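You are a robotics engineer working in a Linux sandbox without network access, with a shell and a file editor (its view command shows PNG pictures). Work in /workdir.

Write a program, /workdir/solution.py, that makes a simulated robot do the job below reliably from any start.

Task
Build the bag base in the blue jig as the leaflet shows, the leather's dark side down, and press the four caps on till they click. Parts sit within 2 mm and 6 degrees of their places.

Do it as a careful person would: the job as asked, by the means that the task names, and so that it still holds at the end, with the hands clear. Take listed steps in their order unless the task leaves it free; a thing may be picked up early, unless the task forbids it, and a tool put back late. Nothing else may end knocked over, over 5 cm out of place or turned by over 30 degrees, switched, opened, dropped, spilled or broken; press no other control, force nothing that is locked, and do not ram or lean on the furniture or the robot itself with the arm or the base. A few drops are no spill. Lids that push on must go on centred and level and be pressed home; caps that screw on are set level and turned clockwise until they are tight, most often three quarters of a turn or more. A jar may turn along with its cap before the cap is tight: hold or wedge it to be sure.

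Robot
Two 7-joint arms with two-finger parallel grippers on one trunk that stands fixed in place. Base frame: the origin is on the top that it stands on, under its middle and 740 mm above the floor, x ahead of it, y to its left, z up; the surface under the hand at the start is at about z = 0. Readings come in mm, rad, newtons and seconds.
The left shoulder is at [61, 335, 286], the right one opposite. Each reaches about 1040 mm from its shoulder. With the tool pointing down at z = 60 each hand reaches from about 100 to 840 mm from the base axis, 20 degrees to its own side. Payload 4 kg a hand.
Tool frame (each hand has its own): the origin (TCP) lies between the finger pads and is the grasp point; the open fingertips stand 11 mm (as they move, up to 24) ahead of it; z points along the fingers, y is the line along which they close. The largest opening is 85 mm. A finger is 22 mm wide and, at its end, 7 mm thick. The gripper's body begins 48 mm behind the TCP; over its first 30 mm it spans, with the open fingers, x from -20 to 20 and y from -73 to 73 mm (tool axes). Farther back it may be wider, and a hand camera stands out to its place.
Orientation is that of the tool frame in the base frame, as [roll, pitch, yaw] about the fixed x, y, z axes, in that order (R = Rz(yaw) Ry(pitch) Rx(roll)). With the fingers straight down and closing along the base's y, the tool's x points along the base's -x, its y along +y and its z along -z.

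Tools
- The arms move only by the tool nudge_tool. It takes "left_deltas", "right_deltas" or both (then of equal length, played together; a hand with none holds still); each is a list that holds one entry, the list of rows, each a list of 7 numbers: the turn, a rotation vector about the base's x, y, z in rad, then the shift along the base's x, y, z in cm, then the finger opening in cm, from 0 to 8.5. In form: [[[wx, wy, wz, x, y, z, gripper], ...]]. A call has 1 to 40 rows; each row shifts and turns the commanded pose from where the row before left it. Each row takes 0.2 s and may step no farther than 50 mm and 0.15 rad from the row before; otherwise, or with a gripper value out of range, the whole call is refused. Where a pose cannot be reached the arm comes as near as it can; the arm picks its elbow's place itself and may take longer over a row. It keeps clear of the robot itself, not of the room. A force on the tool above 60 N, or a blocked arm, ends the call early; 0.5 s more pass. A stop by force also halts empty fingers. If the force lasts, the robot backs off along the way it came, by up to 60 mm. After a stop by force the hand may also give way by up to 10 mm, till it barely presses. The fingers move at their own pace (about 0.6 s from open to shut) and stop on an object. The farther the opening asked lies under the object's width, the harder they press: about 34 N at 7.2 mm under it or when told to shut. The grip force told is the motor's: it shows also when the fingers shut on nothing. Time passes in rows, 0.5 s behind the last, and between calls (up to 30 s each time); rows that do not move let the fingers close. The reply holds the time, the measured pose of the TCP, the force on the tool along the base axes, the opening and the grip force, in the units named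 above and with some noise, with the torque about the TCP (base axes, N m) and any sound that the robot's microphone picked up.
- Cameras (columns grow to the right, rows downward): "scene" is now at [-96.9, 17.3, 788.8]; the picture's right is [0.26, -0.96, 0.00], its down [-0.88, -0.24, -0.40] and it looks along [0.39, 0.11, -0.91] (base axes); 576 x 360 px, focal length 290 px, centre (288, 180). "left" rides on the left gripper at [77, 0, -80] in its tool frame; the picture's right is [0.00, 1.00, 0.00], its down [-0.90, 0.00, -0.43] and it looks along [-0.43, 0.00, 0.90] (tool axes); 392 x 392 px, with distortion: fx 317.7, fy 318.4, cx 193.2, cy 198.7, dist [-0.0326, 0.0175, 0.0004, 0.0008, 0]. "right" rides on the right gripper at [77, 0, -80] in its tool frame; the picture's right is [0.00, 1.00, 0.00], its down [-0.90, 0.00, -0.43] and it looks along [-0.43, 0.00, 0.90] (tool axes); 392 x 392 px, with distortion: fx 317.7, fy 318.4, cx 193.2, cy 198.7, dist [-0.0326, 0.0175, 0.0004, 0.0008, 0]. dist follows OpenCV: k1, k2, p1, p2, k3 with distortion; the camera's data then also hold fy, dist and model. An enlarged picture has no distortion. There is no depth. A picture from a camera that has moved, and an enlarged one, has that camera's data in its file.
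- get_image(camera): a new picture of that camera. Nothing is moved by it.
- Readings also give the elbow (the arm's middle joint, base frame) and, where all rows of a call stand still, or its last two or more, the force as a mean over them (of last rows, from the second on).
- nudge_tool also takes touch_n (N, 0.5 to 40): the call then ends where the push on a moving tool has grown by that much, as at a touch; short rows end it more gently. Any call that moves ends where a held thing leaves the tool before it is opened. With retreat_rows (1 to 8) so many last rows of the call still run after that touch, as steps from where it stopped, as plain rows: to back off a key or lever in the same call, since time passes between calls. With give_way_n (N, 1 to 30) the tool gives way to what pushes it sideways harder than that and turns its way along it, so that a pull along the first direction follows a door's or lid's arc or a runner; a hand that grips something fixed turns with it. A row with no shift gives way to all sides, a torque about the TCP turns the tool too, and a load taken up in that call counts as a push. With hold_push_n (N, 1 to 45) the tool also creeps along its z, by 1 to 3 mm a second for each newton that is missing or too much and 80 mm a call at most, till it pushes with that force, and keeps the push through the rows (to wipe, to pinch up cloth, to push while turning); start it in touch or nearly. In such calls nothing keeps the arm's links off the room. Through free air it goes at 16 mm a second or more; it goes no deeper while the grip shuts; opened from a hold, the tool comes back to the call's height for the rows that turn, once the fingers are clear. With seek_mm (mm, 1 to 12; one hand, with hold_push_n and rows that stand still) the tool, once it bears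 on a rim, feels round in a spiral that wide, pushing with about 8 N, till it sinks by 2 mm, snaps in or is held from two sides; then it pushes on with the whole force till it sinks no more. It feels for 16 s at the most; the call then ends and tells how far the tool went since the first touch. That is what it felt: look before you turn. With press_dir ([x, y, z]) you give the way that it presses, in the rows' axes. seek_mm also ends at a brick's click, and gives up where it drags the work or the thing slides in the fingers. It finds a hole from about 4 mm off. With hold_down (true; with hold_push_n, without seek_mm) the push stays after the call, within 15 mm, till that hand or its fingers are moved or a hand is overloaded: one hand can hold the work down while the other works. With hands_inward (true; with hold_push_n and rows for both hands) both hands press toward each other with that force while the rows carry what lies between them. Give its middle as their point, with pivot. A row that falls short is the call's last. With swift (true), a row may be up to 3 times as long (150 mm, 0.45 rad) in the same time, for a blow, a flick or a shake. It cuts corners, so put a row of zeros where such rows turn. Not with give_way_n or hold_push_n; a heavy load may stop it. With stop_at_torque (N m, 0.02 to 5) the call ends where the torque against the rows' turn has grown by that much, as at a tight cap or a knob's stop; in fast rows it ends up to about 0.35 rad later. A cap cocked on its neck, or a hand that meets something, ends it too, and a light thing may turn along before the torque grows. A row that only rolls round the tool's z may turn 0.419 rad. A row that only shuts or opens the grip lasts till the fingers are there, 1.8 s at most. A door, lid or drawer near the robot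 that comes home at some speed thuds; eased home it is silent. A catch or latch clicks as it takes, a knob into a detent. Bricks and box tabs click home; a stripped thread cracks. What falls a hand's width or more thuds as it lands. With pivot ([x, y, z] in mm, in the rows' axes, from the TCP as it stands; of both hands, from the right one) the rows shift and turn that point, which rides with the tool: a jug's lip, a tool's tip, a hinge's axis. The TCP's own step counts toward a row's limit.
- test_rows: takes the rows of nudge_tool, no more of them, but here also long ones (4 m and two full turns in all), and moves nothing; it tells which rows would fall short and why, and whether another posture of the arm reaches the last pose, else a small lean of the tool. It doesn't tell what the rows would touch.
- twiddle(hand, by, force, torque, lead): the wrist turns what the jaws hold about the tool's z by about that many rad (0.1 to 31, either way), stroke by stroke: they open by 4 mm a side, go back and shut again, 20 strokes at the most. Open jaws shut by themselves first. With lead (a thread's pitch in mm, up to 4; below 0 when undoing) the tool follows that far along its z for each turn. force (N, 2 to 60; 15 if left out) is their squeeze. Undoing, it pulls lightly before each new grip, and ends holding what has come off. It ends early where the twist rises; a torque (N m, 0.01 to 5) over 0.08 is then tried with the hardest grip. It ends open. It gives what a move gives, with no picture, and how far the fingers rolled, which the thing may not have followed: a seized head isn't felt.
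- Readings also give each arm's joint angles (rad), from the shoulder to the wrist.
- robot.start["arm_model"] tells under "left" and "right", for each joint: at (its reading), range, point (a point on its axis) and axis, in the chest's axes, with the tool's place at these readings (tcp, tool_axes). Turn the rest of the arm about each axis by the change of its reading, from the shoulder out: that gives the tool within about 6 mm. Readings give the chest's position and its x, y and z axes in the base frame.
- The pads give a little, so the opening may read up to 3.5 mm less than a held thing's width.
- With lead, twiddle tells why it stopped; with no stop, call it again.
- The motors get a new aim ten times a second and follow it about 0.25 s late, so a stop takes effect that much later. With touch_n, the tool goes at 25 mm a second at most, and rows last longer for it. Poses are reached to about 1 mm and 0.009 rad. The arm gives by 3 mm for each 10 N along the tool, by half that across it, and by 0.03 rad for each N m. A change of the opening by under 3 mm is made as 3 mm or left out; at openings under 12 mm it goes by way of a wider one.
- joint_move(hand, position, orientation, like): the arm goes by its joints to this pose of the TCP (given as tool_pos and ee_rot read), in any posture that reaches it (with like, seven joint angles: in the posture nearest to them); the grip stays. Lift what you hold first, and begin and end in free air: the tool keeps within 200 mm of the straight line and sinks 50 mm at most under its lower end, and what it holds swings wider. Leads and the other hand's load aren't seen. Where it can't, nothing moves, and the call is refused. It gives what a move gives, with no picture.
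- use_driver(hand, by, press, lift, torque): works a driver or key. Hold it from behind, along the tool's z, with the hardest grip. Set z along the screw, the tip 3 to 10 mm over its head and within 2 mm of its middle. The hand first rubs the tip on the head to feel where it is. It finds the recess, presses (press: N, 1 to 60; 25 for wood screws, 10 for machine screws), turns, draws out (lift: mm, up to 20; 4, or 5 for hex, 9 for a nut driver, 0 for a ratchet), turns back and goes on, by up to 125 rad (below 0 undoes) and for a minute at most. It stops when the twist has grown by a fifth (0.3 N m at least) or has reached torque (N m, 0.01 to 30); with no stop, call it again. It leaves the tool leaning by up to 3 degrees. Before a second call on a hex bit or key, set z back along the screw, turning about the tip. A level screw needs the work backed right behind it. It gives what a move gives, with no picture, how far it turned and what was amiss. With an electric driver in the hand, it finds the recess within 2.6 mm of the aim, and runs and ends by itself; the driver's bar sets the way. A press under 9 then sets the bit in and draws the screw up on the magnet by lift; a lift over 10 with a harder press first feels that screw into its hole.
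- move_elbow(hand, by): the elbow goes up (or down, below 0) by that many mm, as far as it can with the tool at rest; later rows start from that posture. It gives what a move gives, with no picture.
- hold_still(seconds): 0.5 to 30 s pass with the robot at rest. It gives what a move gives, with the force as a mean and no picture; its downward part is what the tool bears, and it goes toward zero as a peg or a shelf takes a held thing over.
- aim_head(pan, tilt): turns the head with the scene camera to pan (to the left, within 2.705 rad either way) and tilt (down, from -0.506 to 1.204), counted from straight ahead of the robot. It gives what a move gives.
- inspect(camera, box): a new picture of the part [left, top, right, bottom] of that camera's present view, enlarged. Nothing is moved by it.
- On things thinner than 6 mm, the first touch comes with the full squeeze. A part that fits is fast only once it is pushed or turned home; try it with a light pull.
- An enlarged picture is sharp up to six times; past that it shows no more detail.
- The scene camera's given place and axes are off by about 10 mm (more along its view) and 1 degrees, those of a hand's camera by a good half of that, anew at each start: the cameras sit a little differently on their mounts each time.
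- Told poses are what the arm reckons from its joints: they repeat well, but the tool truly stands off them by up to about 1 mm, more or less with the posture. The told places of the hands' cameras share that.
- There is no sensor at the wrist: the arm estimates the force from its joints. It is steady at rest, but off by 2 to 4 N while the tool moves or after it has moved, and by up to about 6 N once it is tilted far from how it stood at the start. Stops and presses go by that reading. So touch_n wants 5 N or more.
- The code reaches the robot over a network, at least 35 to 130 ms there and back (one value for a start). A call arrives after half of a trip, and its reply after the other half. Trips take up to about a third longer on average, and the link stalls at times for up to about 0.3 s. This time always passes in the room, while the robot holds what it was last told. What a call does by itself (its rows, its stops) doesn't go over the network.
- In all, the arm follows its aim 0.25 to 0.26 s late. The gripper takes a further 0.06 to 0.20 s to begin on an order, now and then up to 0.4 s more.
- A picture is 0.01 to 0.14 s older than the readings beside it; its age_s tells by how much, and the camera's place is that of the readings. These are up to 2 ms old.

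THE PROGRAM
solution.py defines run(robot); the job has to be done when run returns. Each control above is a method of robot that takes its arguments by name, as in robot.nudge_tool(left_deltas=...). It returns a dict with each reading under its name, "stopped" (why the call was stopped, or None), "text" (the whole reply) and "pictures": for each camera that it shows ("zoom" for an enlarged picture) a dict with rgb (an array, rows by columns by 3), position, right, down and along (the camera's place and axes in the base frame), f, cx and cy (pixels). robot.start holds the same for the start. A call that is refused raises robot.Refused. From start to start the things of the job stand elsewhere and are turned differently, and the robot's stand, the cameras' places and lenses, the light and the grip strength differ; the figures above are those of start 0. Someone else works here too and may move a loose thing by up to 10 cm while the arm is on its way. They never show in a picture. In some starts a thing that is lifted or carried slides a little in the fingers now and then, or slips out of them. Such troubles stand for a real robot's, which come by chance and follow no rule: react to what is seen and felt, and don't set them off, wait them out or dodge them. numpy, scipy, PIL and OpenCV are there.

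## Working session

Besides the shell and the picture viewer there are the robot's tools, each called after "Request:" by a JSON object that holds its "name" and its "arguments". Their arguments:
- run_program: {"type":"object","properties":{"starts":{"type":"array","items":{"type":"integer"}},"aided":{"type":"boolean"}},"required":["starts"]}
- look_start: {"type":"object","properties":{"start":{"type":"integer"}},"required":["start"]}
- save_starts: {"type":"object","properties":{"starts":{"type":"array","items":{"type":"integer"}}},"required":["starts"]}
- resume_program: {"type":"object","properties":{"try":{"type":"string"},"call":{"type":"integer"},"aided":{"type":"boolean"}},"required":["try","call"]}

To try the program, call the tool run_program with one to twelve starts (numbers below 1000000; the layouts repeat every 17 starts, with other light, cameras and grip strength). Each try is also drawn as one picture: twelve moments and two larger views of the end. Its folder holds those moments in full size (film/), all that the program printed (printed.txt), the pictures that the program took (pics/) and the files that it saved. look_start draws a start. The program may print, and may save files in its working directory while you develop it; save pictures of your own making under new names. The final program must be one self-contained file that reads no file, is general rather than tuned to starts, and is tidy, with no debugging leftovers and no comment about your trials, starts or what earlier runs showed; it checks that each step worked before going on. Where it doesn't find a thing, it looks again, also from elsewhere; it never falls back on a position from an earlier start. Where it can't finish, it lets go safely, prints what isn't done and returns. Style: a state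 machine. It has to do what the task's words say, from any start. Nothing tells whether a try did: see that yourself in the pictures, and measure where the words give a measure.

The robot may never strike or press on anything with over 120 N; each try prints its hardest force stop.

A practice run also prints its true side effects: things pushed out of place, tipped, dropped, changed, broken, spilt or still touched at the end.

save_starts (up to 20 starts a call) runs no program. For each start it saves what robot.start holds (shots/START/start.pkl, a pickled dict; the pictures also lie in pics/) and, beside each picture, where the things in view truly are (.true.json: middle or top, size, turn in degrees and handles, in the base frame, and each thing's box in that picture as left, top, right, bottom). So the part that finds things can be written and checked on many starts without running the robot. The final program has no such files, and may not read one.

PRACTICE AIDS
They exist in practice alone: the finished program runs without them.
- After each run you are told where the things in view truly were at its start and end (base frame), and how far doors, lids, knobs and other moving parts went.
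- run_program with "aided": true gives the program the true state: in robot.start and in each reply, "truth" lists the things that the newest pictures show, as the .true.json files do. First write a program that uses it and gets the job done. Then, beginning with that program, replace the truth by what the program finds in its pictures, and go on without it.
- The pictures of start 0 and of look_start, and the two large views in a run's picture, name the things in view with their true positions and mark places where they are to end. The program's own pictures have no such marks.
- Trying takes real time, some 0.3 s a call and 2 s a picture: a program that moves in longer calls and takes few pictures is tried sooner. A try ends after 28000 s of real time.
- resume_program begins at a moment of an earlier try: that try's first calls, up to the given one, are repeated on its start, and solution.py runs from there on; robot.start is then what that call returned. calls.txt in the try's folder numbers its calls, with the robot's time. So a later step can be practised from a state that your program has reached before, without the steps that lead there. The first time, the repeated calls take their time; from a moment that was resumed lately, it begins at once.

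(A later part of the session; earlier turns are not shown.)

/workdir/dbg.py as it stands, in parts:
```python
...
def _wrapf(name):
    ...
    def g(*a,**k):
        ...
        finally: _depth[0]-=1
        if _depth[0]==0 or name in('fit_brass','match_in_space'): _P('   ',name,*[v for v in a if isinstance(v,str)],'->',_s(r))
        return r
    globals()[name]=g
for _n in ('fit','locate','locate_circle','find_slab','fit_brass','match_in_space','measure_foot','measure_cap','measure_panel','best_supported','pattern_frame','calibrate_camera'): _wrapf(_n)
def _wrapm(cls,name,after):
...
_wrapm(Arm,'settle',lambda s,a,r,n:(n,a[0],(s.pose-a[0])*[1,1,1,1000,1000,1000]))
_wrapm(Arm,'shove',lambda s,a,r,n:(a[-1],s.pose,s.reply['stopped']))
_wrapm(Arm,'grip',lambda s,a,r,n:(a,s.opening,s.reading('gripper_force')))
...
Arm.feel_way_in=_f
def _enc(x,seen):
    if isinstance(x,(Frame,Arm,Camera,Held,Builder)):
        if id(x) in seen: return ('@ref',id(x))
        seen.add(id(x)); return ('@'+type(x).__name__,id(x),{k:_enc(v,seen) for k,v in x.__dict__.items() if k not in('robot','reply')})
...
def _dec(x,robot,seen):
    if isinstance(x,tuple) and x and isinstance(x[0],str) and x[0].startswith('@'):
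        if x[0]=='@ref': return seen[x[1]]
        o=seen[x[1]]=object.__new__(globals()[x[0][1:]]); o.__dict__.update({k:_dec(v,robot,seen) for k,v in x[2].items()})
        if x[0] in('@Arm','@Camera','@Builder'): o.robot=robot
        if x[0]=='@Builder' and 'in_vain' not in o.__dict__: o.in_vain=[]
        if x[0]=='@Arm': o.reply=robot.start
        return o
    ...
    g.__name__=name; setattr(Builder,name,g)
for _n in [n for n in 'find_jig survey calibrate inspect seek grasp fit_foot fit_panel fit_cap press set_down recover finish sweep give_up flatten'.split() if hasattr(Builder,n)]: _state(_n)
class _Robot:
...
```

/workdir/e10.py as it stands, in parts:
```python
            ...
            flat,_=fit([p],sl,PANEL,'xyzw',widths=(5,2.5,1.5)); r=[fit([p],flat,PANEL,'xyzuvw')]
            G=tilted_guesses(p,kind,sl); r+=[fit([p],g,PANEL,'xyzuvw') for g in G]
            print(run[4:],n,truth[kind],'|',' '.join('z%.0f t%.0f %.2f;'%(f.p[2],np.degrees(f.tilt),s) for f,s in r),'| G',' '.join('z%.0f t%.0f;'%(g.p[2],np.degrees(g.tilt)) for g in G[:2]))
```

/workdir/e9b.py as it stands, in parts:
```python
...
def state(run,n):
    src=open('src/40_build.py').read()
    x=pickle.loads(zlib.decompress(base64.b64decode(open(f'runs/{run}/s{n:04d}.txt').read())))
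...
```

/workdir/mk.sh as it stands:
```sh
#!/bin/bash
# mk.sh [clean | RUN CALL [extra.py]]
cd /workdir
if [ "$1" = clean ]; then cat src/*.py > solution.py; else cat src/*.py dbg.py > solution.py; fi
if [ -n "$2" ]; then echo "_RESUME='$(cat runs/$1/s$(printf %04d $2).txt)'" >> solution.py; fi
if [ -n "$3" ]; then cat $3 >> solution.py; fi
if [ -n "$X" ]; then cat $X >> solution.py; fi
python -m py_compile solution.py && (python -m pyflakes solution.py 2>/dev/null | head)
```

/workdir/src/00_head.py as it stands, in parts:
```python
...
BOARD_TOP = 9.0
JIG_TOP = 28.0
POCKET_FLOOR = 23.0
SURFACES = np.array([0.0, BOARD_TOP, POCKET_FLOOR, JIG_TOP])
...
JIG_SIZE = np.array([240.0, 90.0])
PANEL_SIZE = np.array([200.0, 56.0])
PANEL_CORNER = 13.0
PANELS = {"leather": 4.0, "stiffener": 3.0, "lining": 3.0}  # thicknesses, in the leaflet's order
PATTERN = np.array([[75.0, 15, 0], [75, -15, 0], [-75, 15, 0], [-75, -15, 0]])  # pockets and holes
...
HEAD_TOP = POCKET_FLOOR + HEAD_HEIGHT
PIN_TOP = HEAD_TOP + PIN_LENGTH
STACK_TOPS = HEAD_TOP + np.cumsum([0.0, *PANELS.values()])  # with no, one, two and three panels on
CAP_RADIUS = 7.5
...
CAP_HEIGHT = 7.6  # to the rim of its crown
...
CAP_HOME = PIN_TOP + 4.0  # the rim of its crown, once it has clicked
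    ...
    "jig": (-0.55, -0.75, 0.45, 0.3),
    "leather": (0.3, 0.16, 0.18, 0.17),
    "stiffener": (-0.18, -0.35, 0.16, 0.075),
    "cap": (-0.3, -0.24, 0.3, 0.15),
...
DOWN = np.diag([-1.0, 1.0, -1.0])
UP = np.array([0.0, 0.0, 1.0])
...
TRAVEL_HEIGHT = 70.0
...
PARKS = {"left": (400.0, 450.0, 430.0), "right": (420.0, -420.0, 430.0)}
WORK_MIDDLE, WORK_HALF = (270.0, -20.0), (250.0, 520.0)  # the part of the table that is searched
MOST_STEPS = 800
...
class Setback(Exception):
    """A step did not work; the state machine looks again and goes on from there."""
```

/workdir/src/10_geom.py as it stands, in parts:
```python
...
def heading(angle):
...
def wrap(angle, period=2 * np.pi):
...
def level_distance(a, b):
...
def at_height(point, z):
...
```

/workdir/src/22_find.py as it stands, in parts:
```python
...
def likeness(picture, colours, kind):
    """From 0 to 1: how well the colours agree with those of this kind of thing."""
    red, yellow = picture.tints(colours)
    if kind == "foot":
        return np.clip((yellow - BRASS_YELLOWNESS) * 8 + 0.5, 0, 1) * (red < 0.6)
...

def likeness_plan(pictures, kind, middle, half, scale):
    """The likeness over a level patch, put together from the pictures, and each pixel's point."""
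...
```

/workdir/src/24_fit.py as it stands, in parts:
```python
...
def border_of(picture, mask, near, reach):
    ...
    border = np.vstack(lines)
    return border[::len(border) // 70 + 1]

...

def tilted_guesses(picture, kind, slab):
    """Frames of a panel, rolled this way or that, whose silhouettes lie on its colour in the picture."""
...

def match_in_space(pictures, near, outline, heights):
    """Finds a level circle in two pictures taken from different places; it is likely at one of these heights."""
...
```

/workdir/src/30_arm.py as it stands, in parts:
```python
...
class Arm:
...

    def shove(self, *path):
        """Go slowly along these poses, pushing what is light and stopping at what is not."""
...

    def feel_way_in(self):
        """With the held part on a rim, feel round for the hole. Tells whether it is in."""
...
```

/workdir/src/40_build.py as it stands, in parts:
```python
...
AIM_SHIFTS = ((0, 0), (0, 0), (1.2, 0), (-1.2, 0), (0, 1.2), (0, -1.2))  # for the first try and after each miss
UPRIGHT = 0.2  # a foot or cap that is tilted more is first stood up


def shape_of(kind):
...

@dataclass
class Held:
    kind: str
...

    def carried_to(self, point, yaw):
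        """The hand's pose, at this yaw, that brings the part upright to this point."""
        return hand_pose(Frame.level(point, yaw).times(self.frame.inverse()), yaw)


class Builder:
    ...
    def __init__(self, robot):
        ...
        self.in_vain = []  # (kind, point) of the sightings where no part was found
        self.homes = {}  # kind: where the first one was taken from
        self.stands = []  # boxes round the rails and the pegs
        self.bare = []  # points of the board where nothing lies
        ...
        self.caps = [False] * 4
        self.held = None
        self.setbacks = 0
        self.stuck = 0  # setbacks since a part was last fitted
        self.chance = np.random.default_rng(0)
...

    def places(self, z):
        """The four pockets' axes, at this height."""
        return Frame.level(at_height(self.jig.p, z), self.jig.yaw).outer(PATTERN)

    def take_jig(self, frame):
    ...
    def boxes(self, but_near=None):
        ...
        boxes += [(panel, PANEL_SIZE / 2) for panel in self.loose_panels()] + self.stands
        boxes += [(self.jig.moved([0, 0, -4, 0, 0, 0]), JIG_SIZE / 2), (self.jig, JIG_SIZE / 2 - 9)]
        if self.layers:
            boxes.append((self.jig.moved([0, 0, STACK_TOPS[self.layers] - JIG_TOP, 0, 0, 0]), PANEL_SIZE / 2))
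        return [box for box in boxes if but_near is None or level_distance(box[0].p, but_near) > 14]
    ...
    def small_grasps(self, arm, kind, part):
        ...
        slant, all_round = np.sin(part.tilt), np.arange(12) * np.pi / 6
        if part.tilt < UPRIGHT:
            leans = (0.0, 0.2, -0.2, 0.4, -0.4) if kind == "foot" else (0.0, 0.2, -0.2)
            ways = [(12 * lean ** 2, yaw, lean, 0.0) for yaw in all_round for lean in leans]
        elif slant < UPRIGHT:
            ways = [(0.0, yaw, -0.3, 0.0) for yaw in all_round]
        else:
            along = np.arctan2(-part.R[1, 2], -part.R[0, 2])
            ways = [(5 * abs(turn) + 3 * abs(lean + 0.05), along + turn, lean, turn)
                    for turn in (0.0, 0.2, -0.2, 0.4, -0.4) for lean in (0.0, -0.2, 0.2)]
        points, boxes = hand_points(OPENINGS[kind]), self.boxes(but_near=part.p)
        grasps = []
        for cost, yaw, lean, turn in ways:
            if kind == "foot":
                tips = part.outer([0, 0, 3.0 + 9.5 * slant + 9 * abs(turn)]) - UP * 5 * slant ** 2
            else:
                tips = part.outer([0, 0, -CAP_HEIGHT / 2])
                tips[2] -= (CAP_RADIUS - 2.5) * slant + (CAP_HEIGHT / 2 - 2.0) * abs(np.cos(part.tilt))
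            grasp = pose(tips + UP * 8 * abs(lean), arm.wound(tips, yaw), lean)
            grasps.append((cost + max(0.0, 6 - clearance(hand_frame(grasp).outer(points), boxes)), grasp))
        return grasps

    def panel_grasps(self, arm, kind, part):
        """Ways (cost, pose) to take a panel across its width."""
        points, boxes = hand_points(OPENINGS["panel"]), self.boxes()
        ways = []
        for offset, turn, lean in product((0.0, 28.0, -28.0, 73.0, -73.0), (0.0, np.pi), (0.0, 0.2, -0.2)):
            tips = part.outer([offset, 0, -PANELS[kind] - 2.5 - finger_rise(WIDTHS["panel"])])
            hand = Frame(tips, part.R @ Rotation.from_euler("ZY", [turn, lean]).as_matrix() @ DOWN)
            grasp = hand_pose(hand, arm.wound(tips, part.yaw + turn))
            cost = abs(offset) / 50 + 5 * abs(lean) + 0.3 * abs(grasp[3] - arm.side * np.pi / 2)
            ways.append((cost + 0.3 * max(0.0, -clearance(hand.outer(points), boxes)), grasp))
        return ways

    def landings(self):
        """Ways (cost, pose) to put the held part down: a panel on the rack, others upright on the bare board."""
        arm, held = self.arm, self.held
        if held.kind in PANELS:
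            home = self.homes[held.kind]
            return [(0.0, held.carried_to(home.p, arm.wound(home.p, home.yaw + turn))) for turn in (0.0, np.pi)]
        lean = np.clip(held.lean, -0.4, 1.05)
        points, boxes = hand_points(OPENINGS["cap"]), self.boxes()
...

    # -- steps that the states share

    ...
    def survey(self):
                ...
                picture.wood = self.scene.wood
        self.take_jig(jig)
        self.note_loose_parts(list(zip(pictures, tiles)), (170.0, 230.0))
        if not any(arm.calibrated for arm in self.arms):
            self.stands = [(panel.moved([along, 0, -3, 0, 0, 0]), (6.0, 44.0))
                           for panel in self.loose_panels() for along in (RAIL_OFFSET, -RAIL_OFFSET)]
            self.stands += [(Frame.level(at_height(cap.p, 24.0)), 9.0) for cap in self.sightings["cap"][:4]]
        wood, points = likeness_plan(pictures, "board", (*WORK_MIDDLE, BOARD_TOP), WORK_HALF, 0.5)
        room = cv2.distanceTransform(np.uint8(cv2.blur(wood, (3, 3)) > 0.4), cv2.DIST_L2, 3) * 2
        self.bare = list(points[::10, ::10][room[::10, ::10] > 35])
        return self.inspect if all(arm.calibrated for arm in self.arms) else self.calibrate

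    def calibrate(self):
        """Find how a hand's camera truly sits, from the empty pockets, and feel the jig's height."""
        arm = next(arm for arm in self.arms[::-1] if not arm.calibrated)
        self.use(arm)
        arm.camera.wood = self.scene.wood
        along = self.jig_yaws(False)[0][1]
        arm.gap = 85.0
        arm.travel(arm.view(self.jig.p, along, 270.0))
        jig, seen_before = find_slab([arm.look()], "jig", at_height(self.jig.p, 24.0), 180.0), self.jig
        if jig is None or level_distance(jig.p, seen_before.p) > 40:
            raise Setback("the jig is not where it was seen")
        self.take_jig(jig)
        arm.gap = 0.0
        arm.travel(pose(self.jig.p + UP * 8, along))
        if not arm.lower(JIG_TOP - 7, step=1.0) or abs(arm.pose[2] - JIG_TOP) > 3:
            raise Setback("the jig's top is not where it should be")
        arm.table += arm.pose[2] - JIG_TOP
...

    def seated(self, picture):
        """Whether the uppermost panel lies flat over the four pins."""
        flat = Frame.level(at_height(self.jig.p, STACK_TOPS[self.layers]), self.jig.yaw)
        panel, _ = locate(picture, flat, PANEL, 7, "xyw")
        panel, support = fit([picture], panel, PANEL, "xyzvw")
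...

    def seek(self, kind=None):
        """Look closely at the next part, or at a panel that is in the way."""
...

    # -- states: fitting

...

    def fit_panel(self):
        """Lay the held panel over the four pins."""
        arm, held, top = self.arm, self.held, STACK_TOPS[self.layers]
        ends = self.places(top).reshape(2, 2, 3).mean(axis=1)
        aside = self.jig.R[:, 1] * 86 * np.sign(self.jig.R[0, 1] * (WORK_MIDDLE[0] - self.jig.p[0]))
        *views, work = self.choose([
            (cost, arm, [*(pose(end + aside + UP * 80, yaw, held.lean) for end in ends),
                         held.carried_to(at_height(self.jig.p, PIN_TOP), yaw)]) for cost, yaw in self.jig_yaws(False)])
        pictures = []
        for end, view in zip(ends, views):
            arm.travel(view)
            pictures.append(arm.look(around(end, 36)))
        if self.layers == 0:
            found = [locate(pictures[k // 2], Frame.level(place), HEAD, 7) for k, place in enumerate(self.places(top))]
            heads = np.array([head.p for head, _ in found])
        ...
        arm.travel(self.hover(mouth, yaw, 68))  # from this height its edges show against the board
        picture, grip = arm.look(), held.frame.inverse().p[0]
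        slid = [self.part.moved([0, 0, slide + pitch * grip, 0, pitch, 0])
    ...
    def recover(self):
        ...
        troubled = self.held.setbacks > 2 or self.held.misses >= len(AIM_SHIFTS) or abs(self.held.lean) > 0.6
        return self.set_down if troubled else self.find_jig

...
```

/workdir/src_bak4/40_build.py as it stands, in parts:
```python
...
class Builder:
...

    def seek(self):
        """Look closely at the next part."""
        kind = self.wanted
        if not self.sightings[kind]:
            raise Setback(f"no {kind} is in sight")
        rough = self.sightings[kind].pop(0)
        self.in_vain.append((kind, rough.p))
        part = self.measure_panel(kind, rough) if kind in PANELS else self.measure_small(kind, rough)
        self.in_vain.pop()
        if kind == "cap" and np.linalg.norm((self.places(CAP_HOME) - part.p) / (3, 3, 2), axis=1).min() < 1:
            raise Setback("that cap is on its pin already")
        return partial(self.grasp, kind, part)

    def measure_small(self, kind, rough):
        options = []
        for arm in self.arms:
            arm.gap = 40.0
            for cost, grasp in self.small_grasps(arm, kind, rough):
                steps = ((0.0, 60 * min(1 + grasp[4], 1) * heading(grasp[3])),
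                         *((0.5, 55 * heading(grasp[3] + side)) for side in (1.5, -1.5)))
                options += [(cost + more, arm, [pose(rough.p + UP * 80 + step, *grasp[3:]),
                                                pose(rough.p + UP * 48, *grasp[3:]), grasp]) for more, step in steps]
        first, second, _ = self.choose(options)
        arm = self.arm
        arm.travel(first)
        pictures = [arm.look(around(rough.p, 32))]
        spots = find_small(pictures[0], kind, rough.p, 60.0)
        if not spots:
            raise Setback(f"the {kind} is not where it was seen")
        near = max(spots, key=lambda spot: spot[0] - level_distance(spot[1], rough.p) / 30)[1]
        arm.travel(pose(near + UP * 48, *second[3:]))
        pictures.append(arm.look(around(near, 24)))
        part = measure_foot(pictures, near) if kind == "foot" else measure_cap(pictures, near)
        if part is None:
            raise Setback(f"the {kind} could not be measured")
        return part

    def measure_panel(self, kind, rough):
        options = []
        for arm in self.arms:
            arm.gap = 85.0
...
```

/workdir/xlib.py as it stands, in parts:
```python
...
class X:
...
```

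```bash
cd /workdir; python - <<'E'
s=open('src/24_fit.py').read()
i=s.index('def tilted_guesses'); j=s.index('def match_in_space')
s=s[:i]+'''def fit_colour(picture, kind, slab):
    """Lays a panel's silhouette, at any tilt, on its colour in the picture. Gives its frame and the support."""
    mask = np.uint8(likeness(picture, cv2.GaussianBlur(picture.rgb, (0, 0), 1), kind) > 0.3)
    border = border_of(picture, cv2.morphologyEx(mask, cv2.MORPH_OPEN, np.ones((5, 5))), slab.p, 100)
    if border is None:
        return None, 0.0
    places = picture.on_plane(border, slab.p[2])
    border, places = border[picture.shows(places, 4)], places[picture.shows(places, 4)]
    weights = np.where(np.abs(slab.inner(places)[:, 0]) > 70, 1.0, 0.3)  # the ends tell most about the tilt
    rim = heading(np.arange(24) * np.pi / 12 + 0.01)
    face = rim * PANEL_CORNER + np.sign(rim) * [*(PANEL_SIZE / 2 - PANEL_CORNER), 0]
    body = np.vstack([face, face - UP * PANELS[kind]])

    def misses(step):
        return weights * (outside(picture, border, slab.moved(step), [body]) + 0.5 / picture.pixels_per_mm(slab.p))

    best = min((least_squares(misses, [0, 0, 5, roll, 0, 0], loss="soft_l1", f_scale=0.5, max_nfev=40,
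                              x_scale=[1, 1, 1, 0.04, 0.01, 0.01]) for roll in (0.0, 0.5, -0.5, 1.0, -1.0)),
               key=lambda found: found.cost)
    return slab.moved(best.x), float(np.mean(np.abs(best.fun) < 1))


def measure_panel(picture, kind, slab):
    """A loose panel's frame (in the middle of its upper face), or None."""
    flat, _ = fit([picture], slab, PANEL, "xyzw", widths=(5.0, 2.5, 1.5))
    frame, support = fit([picture], flat, PANEL, "xyzuvw")
    if support > 0.78:
        return frame
    frame, support = fit_colour(picture, kind, slab)
    return frame if support > 0.6 else None


'''+s[j:]
s=s.replace("len(border) // 70 + 1","len(border) // 150 + 1")
open('src/24_fit.py','w').write(s)
s=open('e10.py').read()
i=s.index("            G=tilted")
s=s[:i]+'''            f,sh=fit_colour(p,kind,sl); e,es=fit([p],f,PANEL,'xyzuvw',widths=(1,.7,.6))
            print(run[9:],n,truth[kind][:],'|',' '.join('z%.0f t%.0f %.2f;'%(f.p[2],np.degrees(f.tilt),s) for f,s in r),'| G',f.p.round(),np.degrees(np.arcsin(f.R[2,:2])).round(),'%.2f'%sh,'| %.2f'%es)
'''
open('e10.py','w').write(s)
E
python e10.py 029_start3 029_start7 029_start13 029_start16 | sed 's/  */ /g;s/leather//' | cut -c1-210
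```

```text
3 268 (348,323,23 y-90 t0) | z25 t1 0.86; | G [348. 323. 25.] [-0. -0.] 1.00 | 0.87
3 306 (299,155,19 y-99 t17) | z21 t15 0.59; | G [300. 155. 21.] [ 1. 20.] 0.98 | 0.65
3 336 (334,150,11 y-102 t0) | z17 t2 0.70; | G [334. 150. 12.] [0. 1.] 1.00 | 0.79
3 373 (270,43,23 y-90 t27) | z11 t5 0.41; | G [271. 44. 23.] [ 0. 28.] 0.98 | 0.68
3 404 (293,43,11 y-90 t0) | z27 t2 0.50; | G [293. 44. 12.] [ 0. -1.] 0.98 | 0.47
3 508 (293,43,11 y-90 t0) | z16 t1 0.51; | G [294. 44. 13.] [-0. -0.] 0.99 | 0.91
3 541 (293,43,11 y-90 t0) | z32 t2 0.48; | G [294. 44. 12.] [-0. 0.] 0.99 | 0.60
3 576 (293,43,11 y-90 t0) | z33 t7 0.50; | G [294. 44. 12.] [-0. 0.] 0.99 | 0.49
3 617 (293,43,11 y-90 t0) | z14 t2 0.50; | G [293. 44. 12.] [-0. -0.] 0.98 | 0.81
3 720 (293,43,11 y-90 t0) | z31 t3 0.54; | G [294. 44. 12.] [-0. 1.] 0.99 | 0.35
7 299 (348,323,23 y-90 t0) | z25 t1 0.80; | G [347. 323. 26.] [-0. -0.] 1.00 | 0.80
7 338 (279,22,21 y-90 t21) | z20 t7 0.57; | G [280. 23. 20.] [ 1. 23.] 0.98 | 0.48
7 371 (279,22,21 y-90 t21) | z22 t14 0.44; | G [280. 23. 20.] [ 1. 23.] 0.98 | 0.42
7 472 (297,21,11 y-88 t0) | z18 t3 0.53; | G [297. 21. 16.] [ 2. -0.] 1.00 | 0.92
7 514 (298,21,11 y-88 t0) | z14 t1 0.76; | G [297. 21. 15.] [1. 0.] 1.00 | 0.75
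7 549 (298,21,11 y-88 t0) | z25 t3 0.47; | G [297. 21. 16.] [2. 0.] 1.00 | 0.78
7 590 (298,21,11 y-88 t0) | z15 t2 0.69; | G [298. 21. 15.] [1. 0.] 1.00 | 0.69
7 702 (298,22,11 y-88 t0) | z21 t2 0.59; | G [298. 22. 16.] [2. 1.] 1.00 | 0.96
13 331 (348,323,23 y-90 t0) | z25 t0 0.97; | G [348. 322. 25.] [-0. -1.] 1.00 | 0.97
13 366 (269,90,24 y-90 t27) | z10 t7 0.57; | G [270. 90. 26.] [-1. 30.] 1.00 | 0.85
13 395 (294,89,11 y-90 t0) | z27 t3 0.60; | G [293. 89. 14.] [-1. -0.] 0.99 | 0.63
13 497 (294,89,11 y-90 t0) | z31 t5 0.51; | G [294. 89. 13.] [-0. 1.] 1.00 | 0.45
13 533 (294,89,11 y-90 t0) | z25 t9 0.41; | G [295. 89. 13.] [-0. -0.] 1.00 | 0.44
13 568 (294,89,11 y-90 t0) | z29 t1 0.51; | G [294. 88. 13.] [-1. 1.] 1.00 | 0.55
13 601 (294,89,11 y-90 t0) | z12 t1 0.55; | G [293. 89. 14.] [-1. -0.] 0.99 | 0.86
13 716 (294,89,11 y-90 t0) | z30 t9 0.52; | G [294. 89. 13.] [-0. 1.] 1.00 | 0.41
16 324 (348,323,23 y-90 t0) | z26 t1 0.94; | G [348. 323. 26.] [-0. 0.] 1.00 | 0.95
16 363 (292,81,18 y-90 t15) | z21 t14 0.72; | G [293. 81. 19.] [ 1. 16.] 0.98 | 0.71
16 392 (294,81,11 y-90 t0) | z27 t5 0.53; | G [294. 81. 14.] [-1. -2.] 0.99 | 0.52
16 491 (294,81,11 y-90 t0) | z31 t2 0.47; | G [294. 81. 12.] [-0. -0.] 1.00 | 0.50
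16 527 (294,81,11 y-90 t0) | z35 t7 0.42; | G [295. 81. 13.] [-0. 1.] 0.99 | 0.44
16 556 (294,81,11 y-90 t0) | z37 t1 0.51; | G [294. 81. 12.] [-0. 1.] 1.00 | 0.87
16 592 (294,81,11 y-90 t0) | z31 t6 0.50; | G [294. 81. 12.] [-0. -0.] 1.00 | 0.49
16 720 (294,81,11 y-90 t0) | z31 t5 0.46; | G [294. 81. 12.] [-0. 1.] 1.00 | 0.52
```

```bash
cd /workdir; python - <<'E'
def sub(s,a,b,new):
    i=s.index(a); j=s.index(b,i); return s[:i]+new+s[j:]
def rep(s,a,b):
    assert a in s,a
    return s.replace(a,b)
s=open('src/00_head.py').read()
s=rep(s,'''    "leather": (0.3, 0.16, 0.18, 0.17),
''','''    "light side": (0.3, 0.16, 0.18, 0.17),
    "dark side": (0.3, -0.14, 0.2, 0.17),
''')
s=rep(s,"JIG_TOP = 28.0\n","RAIL_TOP = 21.5\nJIG_TOP = 28.0\n")
s=rep(s,"WORK_MIDDLE, WORK_HALF",'''MEETING = np.array([340.0, 0.0, 330.0])  # where a panel is passed from hand to hand
WORK_MIDDLE, WORK_HALF''')
open('src/00_head.py','w').write(s)

s=open('src/22_find.py').read()
s=rep(s,'''    red, yellow = picture.tints(colours)
    if kind == "foot":''','''    if kind == "leather":
        return np.maximum(likeness(picture, colours, "light side"), likeness(picture, colours, "dark side"))
    red, yellow = picture.tints(colours)
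    if kind == "foot":''')
s=rep(s,'''def likeness_plan(''','''def share(picture, kind, frame, half):
    """How much of a patch in the frame's xy plane shows the colour of this kind of thing."""
    colours, points = picture.plan(frame, half, 1.0)
    return float(np.mean(likeness(picture, colours, kind) * picture.shows(points)))


def likeness_plan(''')
open('src/22_find.py','w').write(s)

s=open('src/30_arm.py').read()
s=sub(s,"    def shove(","    def feel_way_in",'''    def wipe(self, way):
        """Slide the fingertips this way, pressing lightly on what they touch."""
        self.play(self.rows([self.aim + [*way, 0, 0, 0]], 4.0), hold_push_n=9.0)
        self.aim = self.pose

''')
open('src/30_arm.py','w').write(s)

s=open('src/40_build.py').read()
s=rep(s,'''UPRIGHT = 0.2  # a foot or cap that is tilted more is first stood up
''','''UPRIGHT = 0.2  # a foot or cap that is tilted more is first stood up
BLOCKED = 20.0  # the cost of a grasp that leaves a finger no room
''')
s=rep(s,'''@dataclass
class Held:''','''def on_rack(panel):
    return panel.tilt < 0.04 and 1 < panel.p[2] - RAIL_TOP < 5.5


@dataclass
class Held:''')
s=rep(s,'''    def carried_to(self, point, yaw):
        """The hand's pose, at this yaw, that brings the part upright to this point."""
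        return hand_pose(Frame.level(point, yaw).times(self.frame.inverse()), yaw)
''','''    def carried_to(self, point, yaw, roll=0.0):
        """The hand's pose that brings the part to this point, at this yaw, upright or rolled."""
        return hand_pose(Frame.level(point, yaw).moved([0, 0, 0, roll, 0, 0]).times(self.frame.inverse()), yaw)
''')
s=rep(s,"        self.homes = {}  # kind: where the first one was taken from\n","        self.rack = []  # the panels' places on the rails\n")
s=rep(s,"        self.held = None\n        self.setbacks = 0\n","        self.sighted = False  # whether the pins have been measured for the next panel\n        self.held = None\n        self.setbacks = 0\n")
s=sub(s,"        if part.tilt < UPRIGHT:\n            leans","    def landings",'''        if part.tilt < UPRIGHT:
            leans = (0.0, 0.2, -0.2, 0.4, -0.4) if kind == "foot" else (0.0, 0.2, -0.2)
            ways = [(12 * lean ** 2, yaw, lean, 0.0, 0.0) for yaw in all_round for lean in leans]
        elif slant < UPRIGHT:
            ways = [(0.0, yaw, -0.3, 0.0, 0.0) for yaw in all_round]
        else:
            along = np.arctan2(-part.R[1, 2], -part.R[0, 2])
            ways = [(5 * abs(turn) + 3 * abs(lean + 0.05) + 12 * abs(roll) + 2 * back, along + turn + back, lean, roll, turn)
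                    for turn, lean, roll, back in product((0.0, 0.2, -0.2, 0.4, -0.4), (0.0, -0.2, 0.2, -0.4, 0.4),
                                                          (0.0, 0.25, -0.25), (0.0, np.pi))]
        points, boxes = hand_points(OPENINGS[kind]), self.boxes(but_near=part.p)
        grasps = []
        for cost, yaw, lean, roll, turn in ways:
            if kind == "foot":
                tips = part.outer([0, 0, 3.0 + 9.5 * slant + 9 * abs(turn)]) - UP * 5 * slant ** 2
            else:
                tips = part.outer([0, 0, -CAP_HEIGHT / 2])
                tips[2] -= (CAP_RADIUS - 2.5) * slant + (CAP_HEIGHT / 2 - 2.0) * abs(np.cos(part.tilt))
            grasp = pose(tips + UP * 8 * abs(lean), arm.wound(tips, yaw), lean, roll)
            grasps.append((cost + max(0.0, 6 - clearance(hand_frame(grasp).outer(points), boxes)), grasp))
        return grasps

    def panel_grasps(self, arm, kind, part):
        """Ways (cost, pose) to take a panel across its width; one that lies amiss is taken deeper."""
        points, boxes = np.vstack([hand_points(OPENINGS["panel"]), hand_points(WIDTHS["panel"])]), self.boxes()
        depth = PANELS[kind] + (2.5 if on_rack(part) else 7.0)
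        ways = []
        for offset, turn, lean in product((0.0, 28.0, -28.0, 73.0, -73.0), (0.0, np.pi), (0.0, 0.2, -0.2)):
            tips = part.outer([offset, 0, -depth - finger_rise(WIDTHS["panel"])])
            hand = Frame(tips, part.R @ Rotation.from_euler("ZY", [turn, lean]).as_matrix() @ DOWN)
            grasp = hand_pose(hand, arm.wound(tips, part.yaw + turn))
            lift = lift_over(hand.outer(points), boxes)
            cost = abs(offset) / 50 + 5 * abs(lean) + 0.3 * abs(grasp[3] - arm.side * np.pi / 2) + 0.3 * lift
            ways.append((cost + BLOCKED * (lift > depth - 2.5), raised(grasp, lift)))
        return ways

    def in_line(self, start, end, yaw):
        """Ways (cost, path) to carry the held panel between the rack and the jig, lengthwise past the pins."""
        near, far = sorted((self.jig.inner(start), self.jig.inner(end)), key=lambda point: abs(point[0]))
        first, last = self.held.carried_to(start, self.arm.aim[3]), self.held.carried_to(end, yaw)
        vias = [[np.copysign(max(off, abs(near[0])), far[0]), *near[1:]] for off in (190.0, 150.0, 110.0, 70.0)]
        return [(0.5 * k, [first, self.held.carried_to(self.jig.outer(via), yaw), last]) for k, via in enumerate(vias)]

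''')
s=sub(s,"    def landings","    # -- steps that the states share",'''    def rack_landings(self):
        """Ways (cost, path) to lay the held panel on a free place of the rack."""
        ways = []
        for place, shift, turn in product(self.rack, (0.0, 25.0, -25.0), (0.0, np.pi)):
            if all(level_distance(place.p, panel.p) > 60 for panel in self.loose_panels()):
                point, yaw = place.outer([shift, 0, 0]), self.arm.wound(place.p, place.yaw + turn)
                down = self.held.carried_to(at_height(point, RAIL_TOP + PANELS[self.held.kind]), yaw)
                ways += [(cost + abs(shift) / 25 + abs(yaw - self.arm.aim[3]), [*path, down])
                         for cost, path in self.in_line(at_height(self.part.p, 85.0), at_height(point, 85.0), yaw)]
        return ways

    def board_landings(self):
        """Ways (cost, path) to put the held foot or cap on the bare board, as upright as the hand allows."""
        arm, held = self.arm, self.held
        lean = np.clip(held.lean, -0.4, 1.05)
        points, boxes = hand_points(OPENINGS["cap"]), self.boxes()
        ways = []
        for spot, yaw in product(self.bare, np.arange(4) * np.pi / 2):
            down = pose(np.zeros(3), arm.wound(spot, yaw), lean)
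            down[:3] = spot + UP * UNDERSIDES[held.kind] - hand_frame(down).outer(held.frame.p)
            room = min(clearance(hand_frame(raised(down, 6)).outer(points), boxes), clearance(spot[None], boxes) - 20)
            wrist = wrist_of(down)
            folded = max(0.0, 380 - np.linalg.norm(wrist - arm.shoulder))
            if wrist[0] < WORK_MIDDLE[0] + 80:
                ways.append((max(0.0, 15 - room) + (level_distance(spot, self.jig.p) + 2 * folded) / 100,
                             [pose(at_height(down, TRAVEL_HEIGHT), down[3]), raised(down, 50), down]))
        return ways

''')
s=rep(s,'''            self.stands = [(panel.moved([along, 0, -3, 0, 0, 0]), (6.0, 44.0))
                           for panel in self.loose_panels() for along''','''            self.rack = self.loose_panels()
            self.stands = [(panel.moved([along, 0, -3, 0, 0, 0]), (6.0, 44.0))
                           for panel in self.rack for along''')
s=sub(s,"        self.take_jig(jig)\n\n        def share","    def seated",'''        self.take_jig(jig)
        self.sighted = False
        if not any(self.caps):
            seen = [kind for kind in PANELS if share(picture, kind, self.over_jig(36.0), PANEL_SIZE / 2) > 0.08]
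            self.layers = list(PANELS).index(seen[-1]) + 1 if seen else 0
            if seen and not self.seated(picture):
                self.layers -= 1
                kind = seen[-1]
                self.sightings[kind] = [find_slab([picture], kind, self.jig.p, 200.0) or self.jig]
                return partial(self.seek_panel, kind)
        if self.layers == 0:
            heads = map(Frame.level, self.places(HEAD_TOP))
            self.feet = [filled and share(picture, "foot", head, 5) > 0.4 and locate(picture, head, HEAD, 5)[1] > 0.5
                         for filled, head in zip(self.feet, heads)]
        if self.wanted == "cap":
            for k, crown in enumerate(self.places(CAP_HOME)):
                if share(picture, "lining", Frame.level(crown), 4) > 0.3:
                    self.caps[k] = False
                elif not self.caps[k] and self.stuck % 3 != 2:
                    return partial(self.press, k)
            if all(self.caps):
                return self.finish
        if self.wanted not in PANELS:
            self.note_strays(picture)
        return self.seek if self.sightings[self.wanted] and self.stuck % 4 != 3 else self.sweep

''')
s=rep(s,"        flat = Frame.level(at_height(self.jig.p, STACK_TOPS[self.layers]), self.jig.yaw)\n","        flat = self.over_jig(STACK_TOPS[self.layers])\n")
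s=rep(s,'''    def places(self, z):
        """The four pockets' axes, at this height."""
        return Frame.level(at_height(self.jig.p, z), self.jig.yaw).outer(PATTERN)
''','''    def over_jig(self, z):
        return Frame.level(at_height(self.jig.p, z), self.jig.yaw)

    def places(self, z):
        """The four pockets' axes, at this height."""
        return self.over_jig(z).outer(PATTERN)
''')
s=rep(s,"(self.jig.moved([0, 0, -4, 0, 0, 0]), JIG_SIZE / 2)","(self.over_jig(JIG_TOP - 4), JIG_SIZE / 2)")
s=rep(s,"(self.jig.moved([0, 0, STACK_TOPS[self.layers] - JIG_TOP, 0, 0, 0]), PANEL_SIZE / 2)","(self.over_jig(STACK_TOPS[self.layers]), PANEL_SIZE / 2)")
s=sub(s,"    def seek(self","    # -- states: fitting",'''    def seek(self):
        """Go for the next part."""
        kind = self.wanted
        if not self.sightings[kind]:
            raise Setback(f"no {kind} is in sight")
        return partial(self.sight_pins if kind in PANELS else self.seek_small, kind)

    def seek_small(self, kind):
        """Measure a foot or a cap from two places above it."""
        rough, options = self.sightings[kind].pop(0), []
        self.in_vain.append((kind, rough.p))
        for arm in self.arms:
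            arm.gap = 40.0
            for cost, grasp in self.small_grasps(arm, kind, rough):
                steps = ((0.0, 60 * min(1 + grasp[4], 1) * heading(grasp[3])),
                         *((0.5, 55 * heading(grasp[3] + side)) for side in (1.5, -1.5)))
                options += [(cost + more, arm, [pose(rough.p + UP * 80 + step, *grasp[3:]),
                                                pose(rough.p + UP * 48, *grasp[3:]), grasp]) for more, step in steps]
        first, second, _ = self.choose(options)
        arm = self.arm
        arm.travel(first)
        pictures = [arm.look(around(rough.p, 32))]
        spots = find_small(pictures[0], kind, rough.p, 60.0)
        if not spots:
            raise Setback(f"the {kind} is not where it was seen")
        near = max(spots, key=lambda spot: spot[0] - level_distance(spot[1], rough.p) / 30)[1]
        arm.travel(pose(near + UP * 48, *second[3:]))
        pictures.append(arm.look(around(near, 24)))
        part = measure_foot(pictures, near) if kind == "foot" else measure_cap(pictures, near)
        if part is None:
            raise Setback(f"the {kind} could not be measured")
        if kind == "cap" and np.linalg.norm((self.places(CAP_HOME) - part.p) / (3, 3, 2), axis=1).min() < 1:
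            raise Setback("that cap is on its pin already")
        self.in_vain.pop()
        fitting = self.fit_foot if kind == "foot" else self.fit_cap
        return partial(self.grasp, kind, part, fitting if part.tilt < UPRIGHT else self.set_down)

    def panel_view(self, kind, rough):
        """A pose to look at this panel from, for an arm that can also take it."""
        options = []
        for arm in self.arms:
            arm.gap = 85.0
            for (cost, grasp), shift in product(self.panel_grasps(arm, kind, rough), (0.0, 35.0)):
                options.append((cost + shift / 100, arm, [arm.view(rough.p + [shift, 0, 0], grasp[3], 215.0), grasp]))
        return self.choose(options)[0]

    def sight_pins(self, kind):
        """Measure where the pins stand, with the arm that is to bring the next panel."""
        self.panel_view(kind, self.sightings[kind].pop(0) if False else self.sightings[kind][0])
        arm, top = self.arm, STACK_TOPS[self.layers]
        ends = self.places(top).reshape(2, 2, 3).mean(axis=1)
        views = self.choose([(cost, arm, [pose(end + UP * 70, yaw) for end in ends])
                             for cost, yaw in self.jig_yaws(False)])
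        pictures = []
        for end, view in zip(ends, views):
            arm.travel(view)
            pictures.append(arm.look(around(end, 36)))
        if self.layers == 0:
            found = [locate(pictures[k // 2], Frame.level(place), HEAD, 7) for k, place in enumerate(self.places(top))]
            heads = np.array([head.p for head, _ in found])
            stack = pattern_frame(heads)
            support = min(support for _, support in found) * (np.abs(stack.outer(PATTERN) - heads).max() < 1.5)
        else:
            stack, _ = match(pictures[0], self.over_jig(top), PANEL, 7)
            stack, support = fit(pictures, stack, PANEL, "xyw", widths=(2.5, 1.2, 0.6))
        if support < 0.5:
            raise Setback("the pins are not where they were seen")
        self.take_jig(stack)
        self.sighted = True
        return partial(self.seek_panel, kind)

    def seek_panel(self, kind):
        """Measure a panel, and see whether it can be taken as it lies."""
        rough = self.sightings[kind].pop(0)
        view = self.panel_view(kind, rough)
        self.arm.travel(view)
        picture = self.arm.look()
        slab = find_slab([picture], kind, rough.p, 150.0)
        part = slab and measure_panel(picture, kind, slab)
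        if part is None:
            raise Setback(f"the {kind} is not where it was seen")
        if part.tilt < 0.04:
            part = Frame.level(part.p, part.yaw)
        hemmed_in = min(cost for cost, _ in self.panel_grasps(self.arm, kind, part)) > BLOCKED
        if hemmed_in or abs(part.R[2, 1]) > 0.2 or (self.stuck % 3 == 2 and not on_rack(part)):
            return partial(self.drag, part)
        dark, light = (share(picture, side, part, PANEL_SIZE / 3) for side in ("dark side", "light side"))
        if kind == "leather" and dark > light:
            return partial(self.grasp, kind, part, self.turn_over)
        return partial(self.grasp, kind, part, self.fit_panel if self.sighted and on_rack(part) else self.set_down)

    def drag(self, panel):
        """With the fingertips on it, draw a panel away from what it leans on or lies close to."""
        def room(side):
            points = [at_height(panel.outer([x, side * y, 0]), BOARD_TOP) for x in (-80, -40, 0, 40, 80) for y in (45, 65)]
            return np.mean([min(clearance(point[None], self.boxes()), 20.0) for point in points])

        side = -np.sign(panel.R[2, 1]) if abs(panel.R[2, 1]) > 0.1 else max((1, -1), key=room)
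        spot, way = panel.outer([0, side * 15, 0]), side * heading(panel.yaw + np.pi / 2)
        along, across, _ = np.abs(self.jig.inner(panel.p))
        way *= max(30.0, (100.0 - across) * (along < 220))
        above, _, _ = self.choose([
            (abs(lean), arm, [pose(point, arm.wound(spot, panel.yaw + turn), lean)
                              for point in (spot + UP * 35, spot, spot + way)])
            for arm in self.arms for turn in np.arange(4) * np.pi / 2 for lean in (0.0, 0.3, -0.3)])
        arm = self.arm
        arm.gap = 0.0
        arm.travel(above)
        if arm.lower(spot[2] - 25):
            arm.wipe(way)
        arm.rise(TRAVEL_HEIGHT + 10)
        self.stuck += 1
        return self.survey

    def grasp(self, kind, part, then):
        """Take the measured part and lift it."""
        shape = shape_of(kind)
        ways = self.panel_grasps if kind in PANELS else self.small_grasps
        height = max(17.0 if kind == "foot" else 12.0, JIG_TOP - part.p[2] + 12)
        self.arm.gap = OPENINGS[shape]
        above, grasp = self.choose([(cost + 4 * (arm is not self.arm), arm, [raised(grasp, height), grasp])
                                    for arm in self.arms for cost, grasp in ways(arm, kind, part)])
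        arm = self.arm
        arm.gap = OPENINGS[shape]
        arm.travel(above)
        arm.settle(above, 0.5)
        if arm.lower(arm.aim[2] - height):
            if arm.pose[2] > grasp[2] + (9.0 if kind in PANELS else 2.5):
                raise Setback(f"the fingers met something beside the {kind}")
            arm.move(raised(arm.aim, 0.8))
        arm.grip(SQUEEZES[shape])
        if not self.grips(kind):
            raise Setback(f"the fingers missed the {kind}")
        self.held = Held(kind, arm.frame.inverse().times(part))
        self.held.centre()
        arm.move(raised(arm.aim, 12.0), step=6.0)
        return then

    def turn_over(self):
        """Pass the held panel to the other hand, which takes it from its other face."""
        giver, given = self.arm, self.held
        taker, = (arm for arm in self.arms if arm is not giver)
        offset = given.frame.inverse().p[0]
        taken = Held(given.kind, Frame(np.array([offset - np.copysign(50, offset), 0, -11.0]), DOWN))

        def stations(arm, held):
            """The poses from upright at the arm's own side to level at the meeting."""
            out, yaw = np.array([0.0, arm.side, 0.0]), arm.wound(MEETING, 0.0)
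            return [held.carried_to(MEETING + out * away, yaw, -arm.side * roll)
                    for away, roll in ((150.0, 0.0), (50.0, np.pi / 2), (PANELS[held.kind] / 2, np.pi / 2))]

        giving, taking = stations(giver, given), stations(taker, taken)
        giver.rise(120.0)
        giver.travel(*giving)
        taker.gap = 76.0
        taker.travel(*taking[:2])
        taker.settle(taking[1], 0.5)
        taker.move(taking[2], step=8.0)
        taker.grip(SQUEEZES["panel"])
        if abs(taker.opening - WIDTHS["panel"]) < 2.5:
            self.arm, self.held = taker, taken
        empty, back = (giver, giving) if self.held is taken else (taker, taking)
        empty.grip(76.0)
        empty.move(back[1], back[0])
        self.arm.move(*(taking if self.held is taken else giving)[1::-1])
        self.use(self.arm)
        return self.set_down

    def set_down(self):
        """Put the held part down, to be taken anew."""
        arm, kind = self.arm, self.held.kind
        ways = self.rack_landings() if kind in PANELS else self.board_landings()
        *path, down = self.choose([(cost, arm, path) for cost, path in ways])
        arm.travel(*path)
        arm.move(raised(down, 16))
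        if not arm.lower(down[2] - 14, step=1.5):
            raise Setback(f"nothing was felt under the {kind}")
        self.sightings[kind].insert(0, Frame.level(at_height(self.part.p, 24.0 if kind in PANELS else 14.0), down[3]))
        self.let_go(max(OPENINGS[shape_of(kind)], 28.0))
        if kind in PANELS:
            return self.inspect
        arm.travel(path[0])
        return self.seek

''')
s=rep(s,"self.sightings[kind].pop(0) if False else ","")
s=sub(s,"    def fit_panel","        picture, grip = arm.look()",'''    def fit_panel(self):
        """Lay the held panel over the four pins."""
        arm, held, top = self.arm, self.held, STACK_TOPS[self.layers]
        mouth, height = at_height(self.jig.p, PIN_TOP), PIN_TOP + (70.0 if held.misses % 2 else 20.0)
        if held.misses:
            yaw = arm.aim[3] + wrap(self.jig.yaw - arm.aim[3], np.pi)
            arm.travel(held.carried_to(at_height(mouth, height), yaw))
        else:
            path = self.choose([
                (cost + more, arm, path) for cost, yaw in self.jig_yaws(False)
                for more, path in self.in_line(at_height(self.part.p, height), at_height(mouth, height), yaw)])
            arm.travel(*path)
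            yaw = path[-1][3] + wrap(self.jig.yaw - path[-1][3], np.pi)
''')
s=rep(s,"        return self.set_down if troubled else self.find_jig","        return self.set_down if troubled or self.held.kind in PANELS else self.find_jig")
open('src/40_build.py','w').write(s)

s=open('dbg.py').read()
s=rep(s,"_wrapm(Arm,'shove',lambda s,a,r,n:(a[-1],s.pose,s.reply['stopped']))","_wrapm(Arm,'wipe',lambda s,a,r,n:(a[-1],s.pose,s.reply['stopped'],s.reading('wrist_force')))")
s=rep(s,"give_up flatten","give_up drag turn_over seek_small seek_panel sight_pins")
s=rep(s,"def _enc(x,seen):\n","def _enc(x,seen):\n    if hasattr(x,'__func__'): return ('@method',x.__name__)\n")
s=rep(s,"        if x[0]=='@ref'","        if x[0]=='@method': return getattr([o for o in seen.values() if isinstance(o,Builder)][0],x[1])\n        if x[0]=='@ref'")
s=rep(s,"        if x[0]=='@Builder' and 'in_vain' not in o.__dict__: o.in_vain=[]\n","        if x[0]=='@Builder' and 'rack' not in o.__dict__: o.rack=[Frame.level((x,o.jig.p[1]+270,24),np.pi/2) for x in (348,172,260)]; o.sighted=False\n")
s=rep(s,"'measure_panel','best_supported',","'measure_panel','best_supported','fit_colour',")
s=rep(s,"name in('fit_brass',","name in('fit_colour','fit_brass',")
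open('dbg.py','w').write(s)
E
./mk.sh; ls runs/029_start0/s0*.txt | awk -F/ '{printf "%s ",$3}' | cut -c1-400; ./mk.sh 029_start0 253
```

```text
s0091.txt s0095.txt s0104.txt s0114.txt s0128.txt s0132.txt s0140.txt s0149.txt s0163.txt s0167.txt s0175.txt s0182.txt s0197.txt s0201.txt s0208.txt s0218.txt s0230.txt s0234.txt s0240.txt s0250.txt s0252.txt s0265.txt s0270.txt s0340.txt s0342.txt s0358.txt s0365.txt s0438.txt s0440.txt s0456.txt s0463.txt s0555.txt s0557.txt s0572.txt s0579.txt s0650.txt s0652.txt s0667.txt s0674.txt s0766.txt cat: runs/029_start0/s0253.txt: No such file or directory
```

```bash
cd /workdir; sed -i 's/np.copysign(50, offset), 0, -11.0\]/np.copysign(50, offset), 0, -13.0]/' src/40_build.py; ./mk.sh 029_start0 252
```

```text
(no output)
```

Request:
{"name": "resume_program", "arguments": {"try": "029_start0", "call": 252, "aided": true}}

```text
start 0: the program ran to its end; ended at 520 s after 304 calls; force stops 0; side effects: bb leather is still touched; picture: runs/030_start0/film.png
truly, at the start (base frame, mm): brown leather panel middle [348.0, 323.0, 23.0], turned -90.0 degrees; grey stiffener panel middle [172.0, 323.0, 23.0], turned -90.0 degrees; red lining panel middle [260.0, 323.0, 23.0], turned -90.0 degrees; thread spool middle [635.0, -307.0, 32.0], turned -90.0 degrees; thread spool middle [650.0, -387.0, 32.0], turned -90.0 degrees; bag base leaflet middle [524.0, 367.0, 133.0], turned -83.0 degrees; bag base board middle [260.0, 53.0, 11.0], turned -90.0 degrees; thread spool middle [640.0, -467.0, 32.0], turned -90.0 degrees; blue base jig middle [220.0, 53.0, 19.0], turned -90.0 degrees
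truly, at the end (base frame, mm): brown leather panel middle [400.0, 450.0, 438.0], turned -90.0 degrees; grey stiffener panel middle [172.0, 323.0, 23.0], turned -90.0 degrees; red lining panel middle [260.0, 323.0, 23.0], turned -90.0 degrees; silver rivet cap middle [290.0, -287.0, 19.0], turned -90.0 degrees; bag base leaflet middle [524.0, 367.0, 133.0], turned -83.0 degrees
Setback: the right arm was stopped: stopped in row 5 (right hand): the arm was blocked (upper arm on something outside); the commanded pose is now the measured one
Setback: the right arm was stopped: stopped in row 6 (right hand): the arm was blocked (upper arm on something outside); the commanded pose is now the measured one
Setback: no way to reach it
Setback: no way to reach it
Setback: no way to reach it
Setback: no way to reach it
Setback: no way to reach it
Setback: no way to reach it
Not done: 0 feet, 3 panels and 4 caps are still to be fitted.
```

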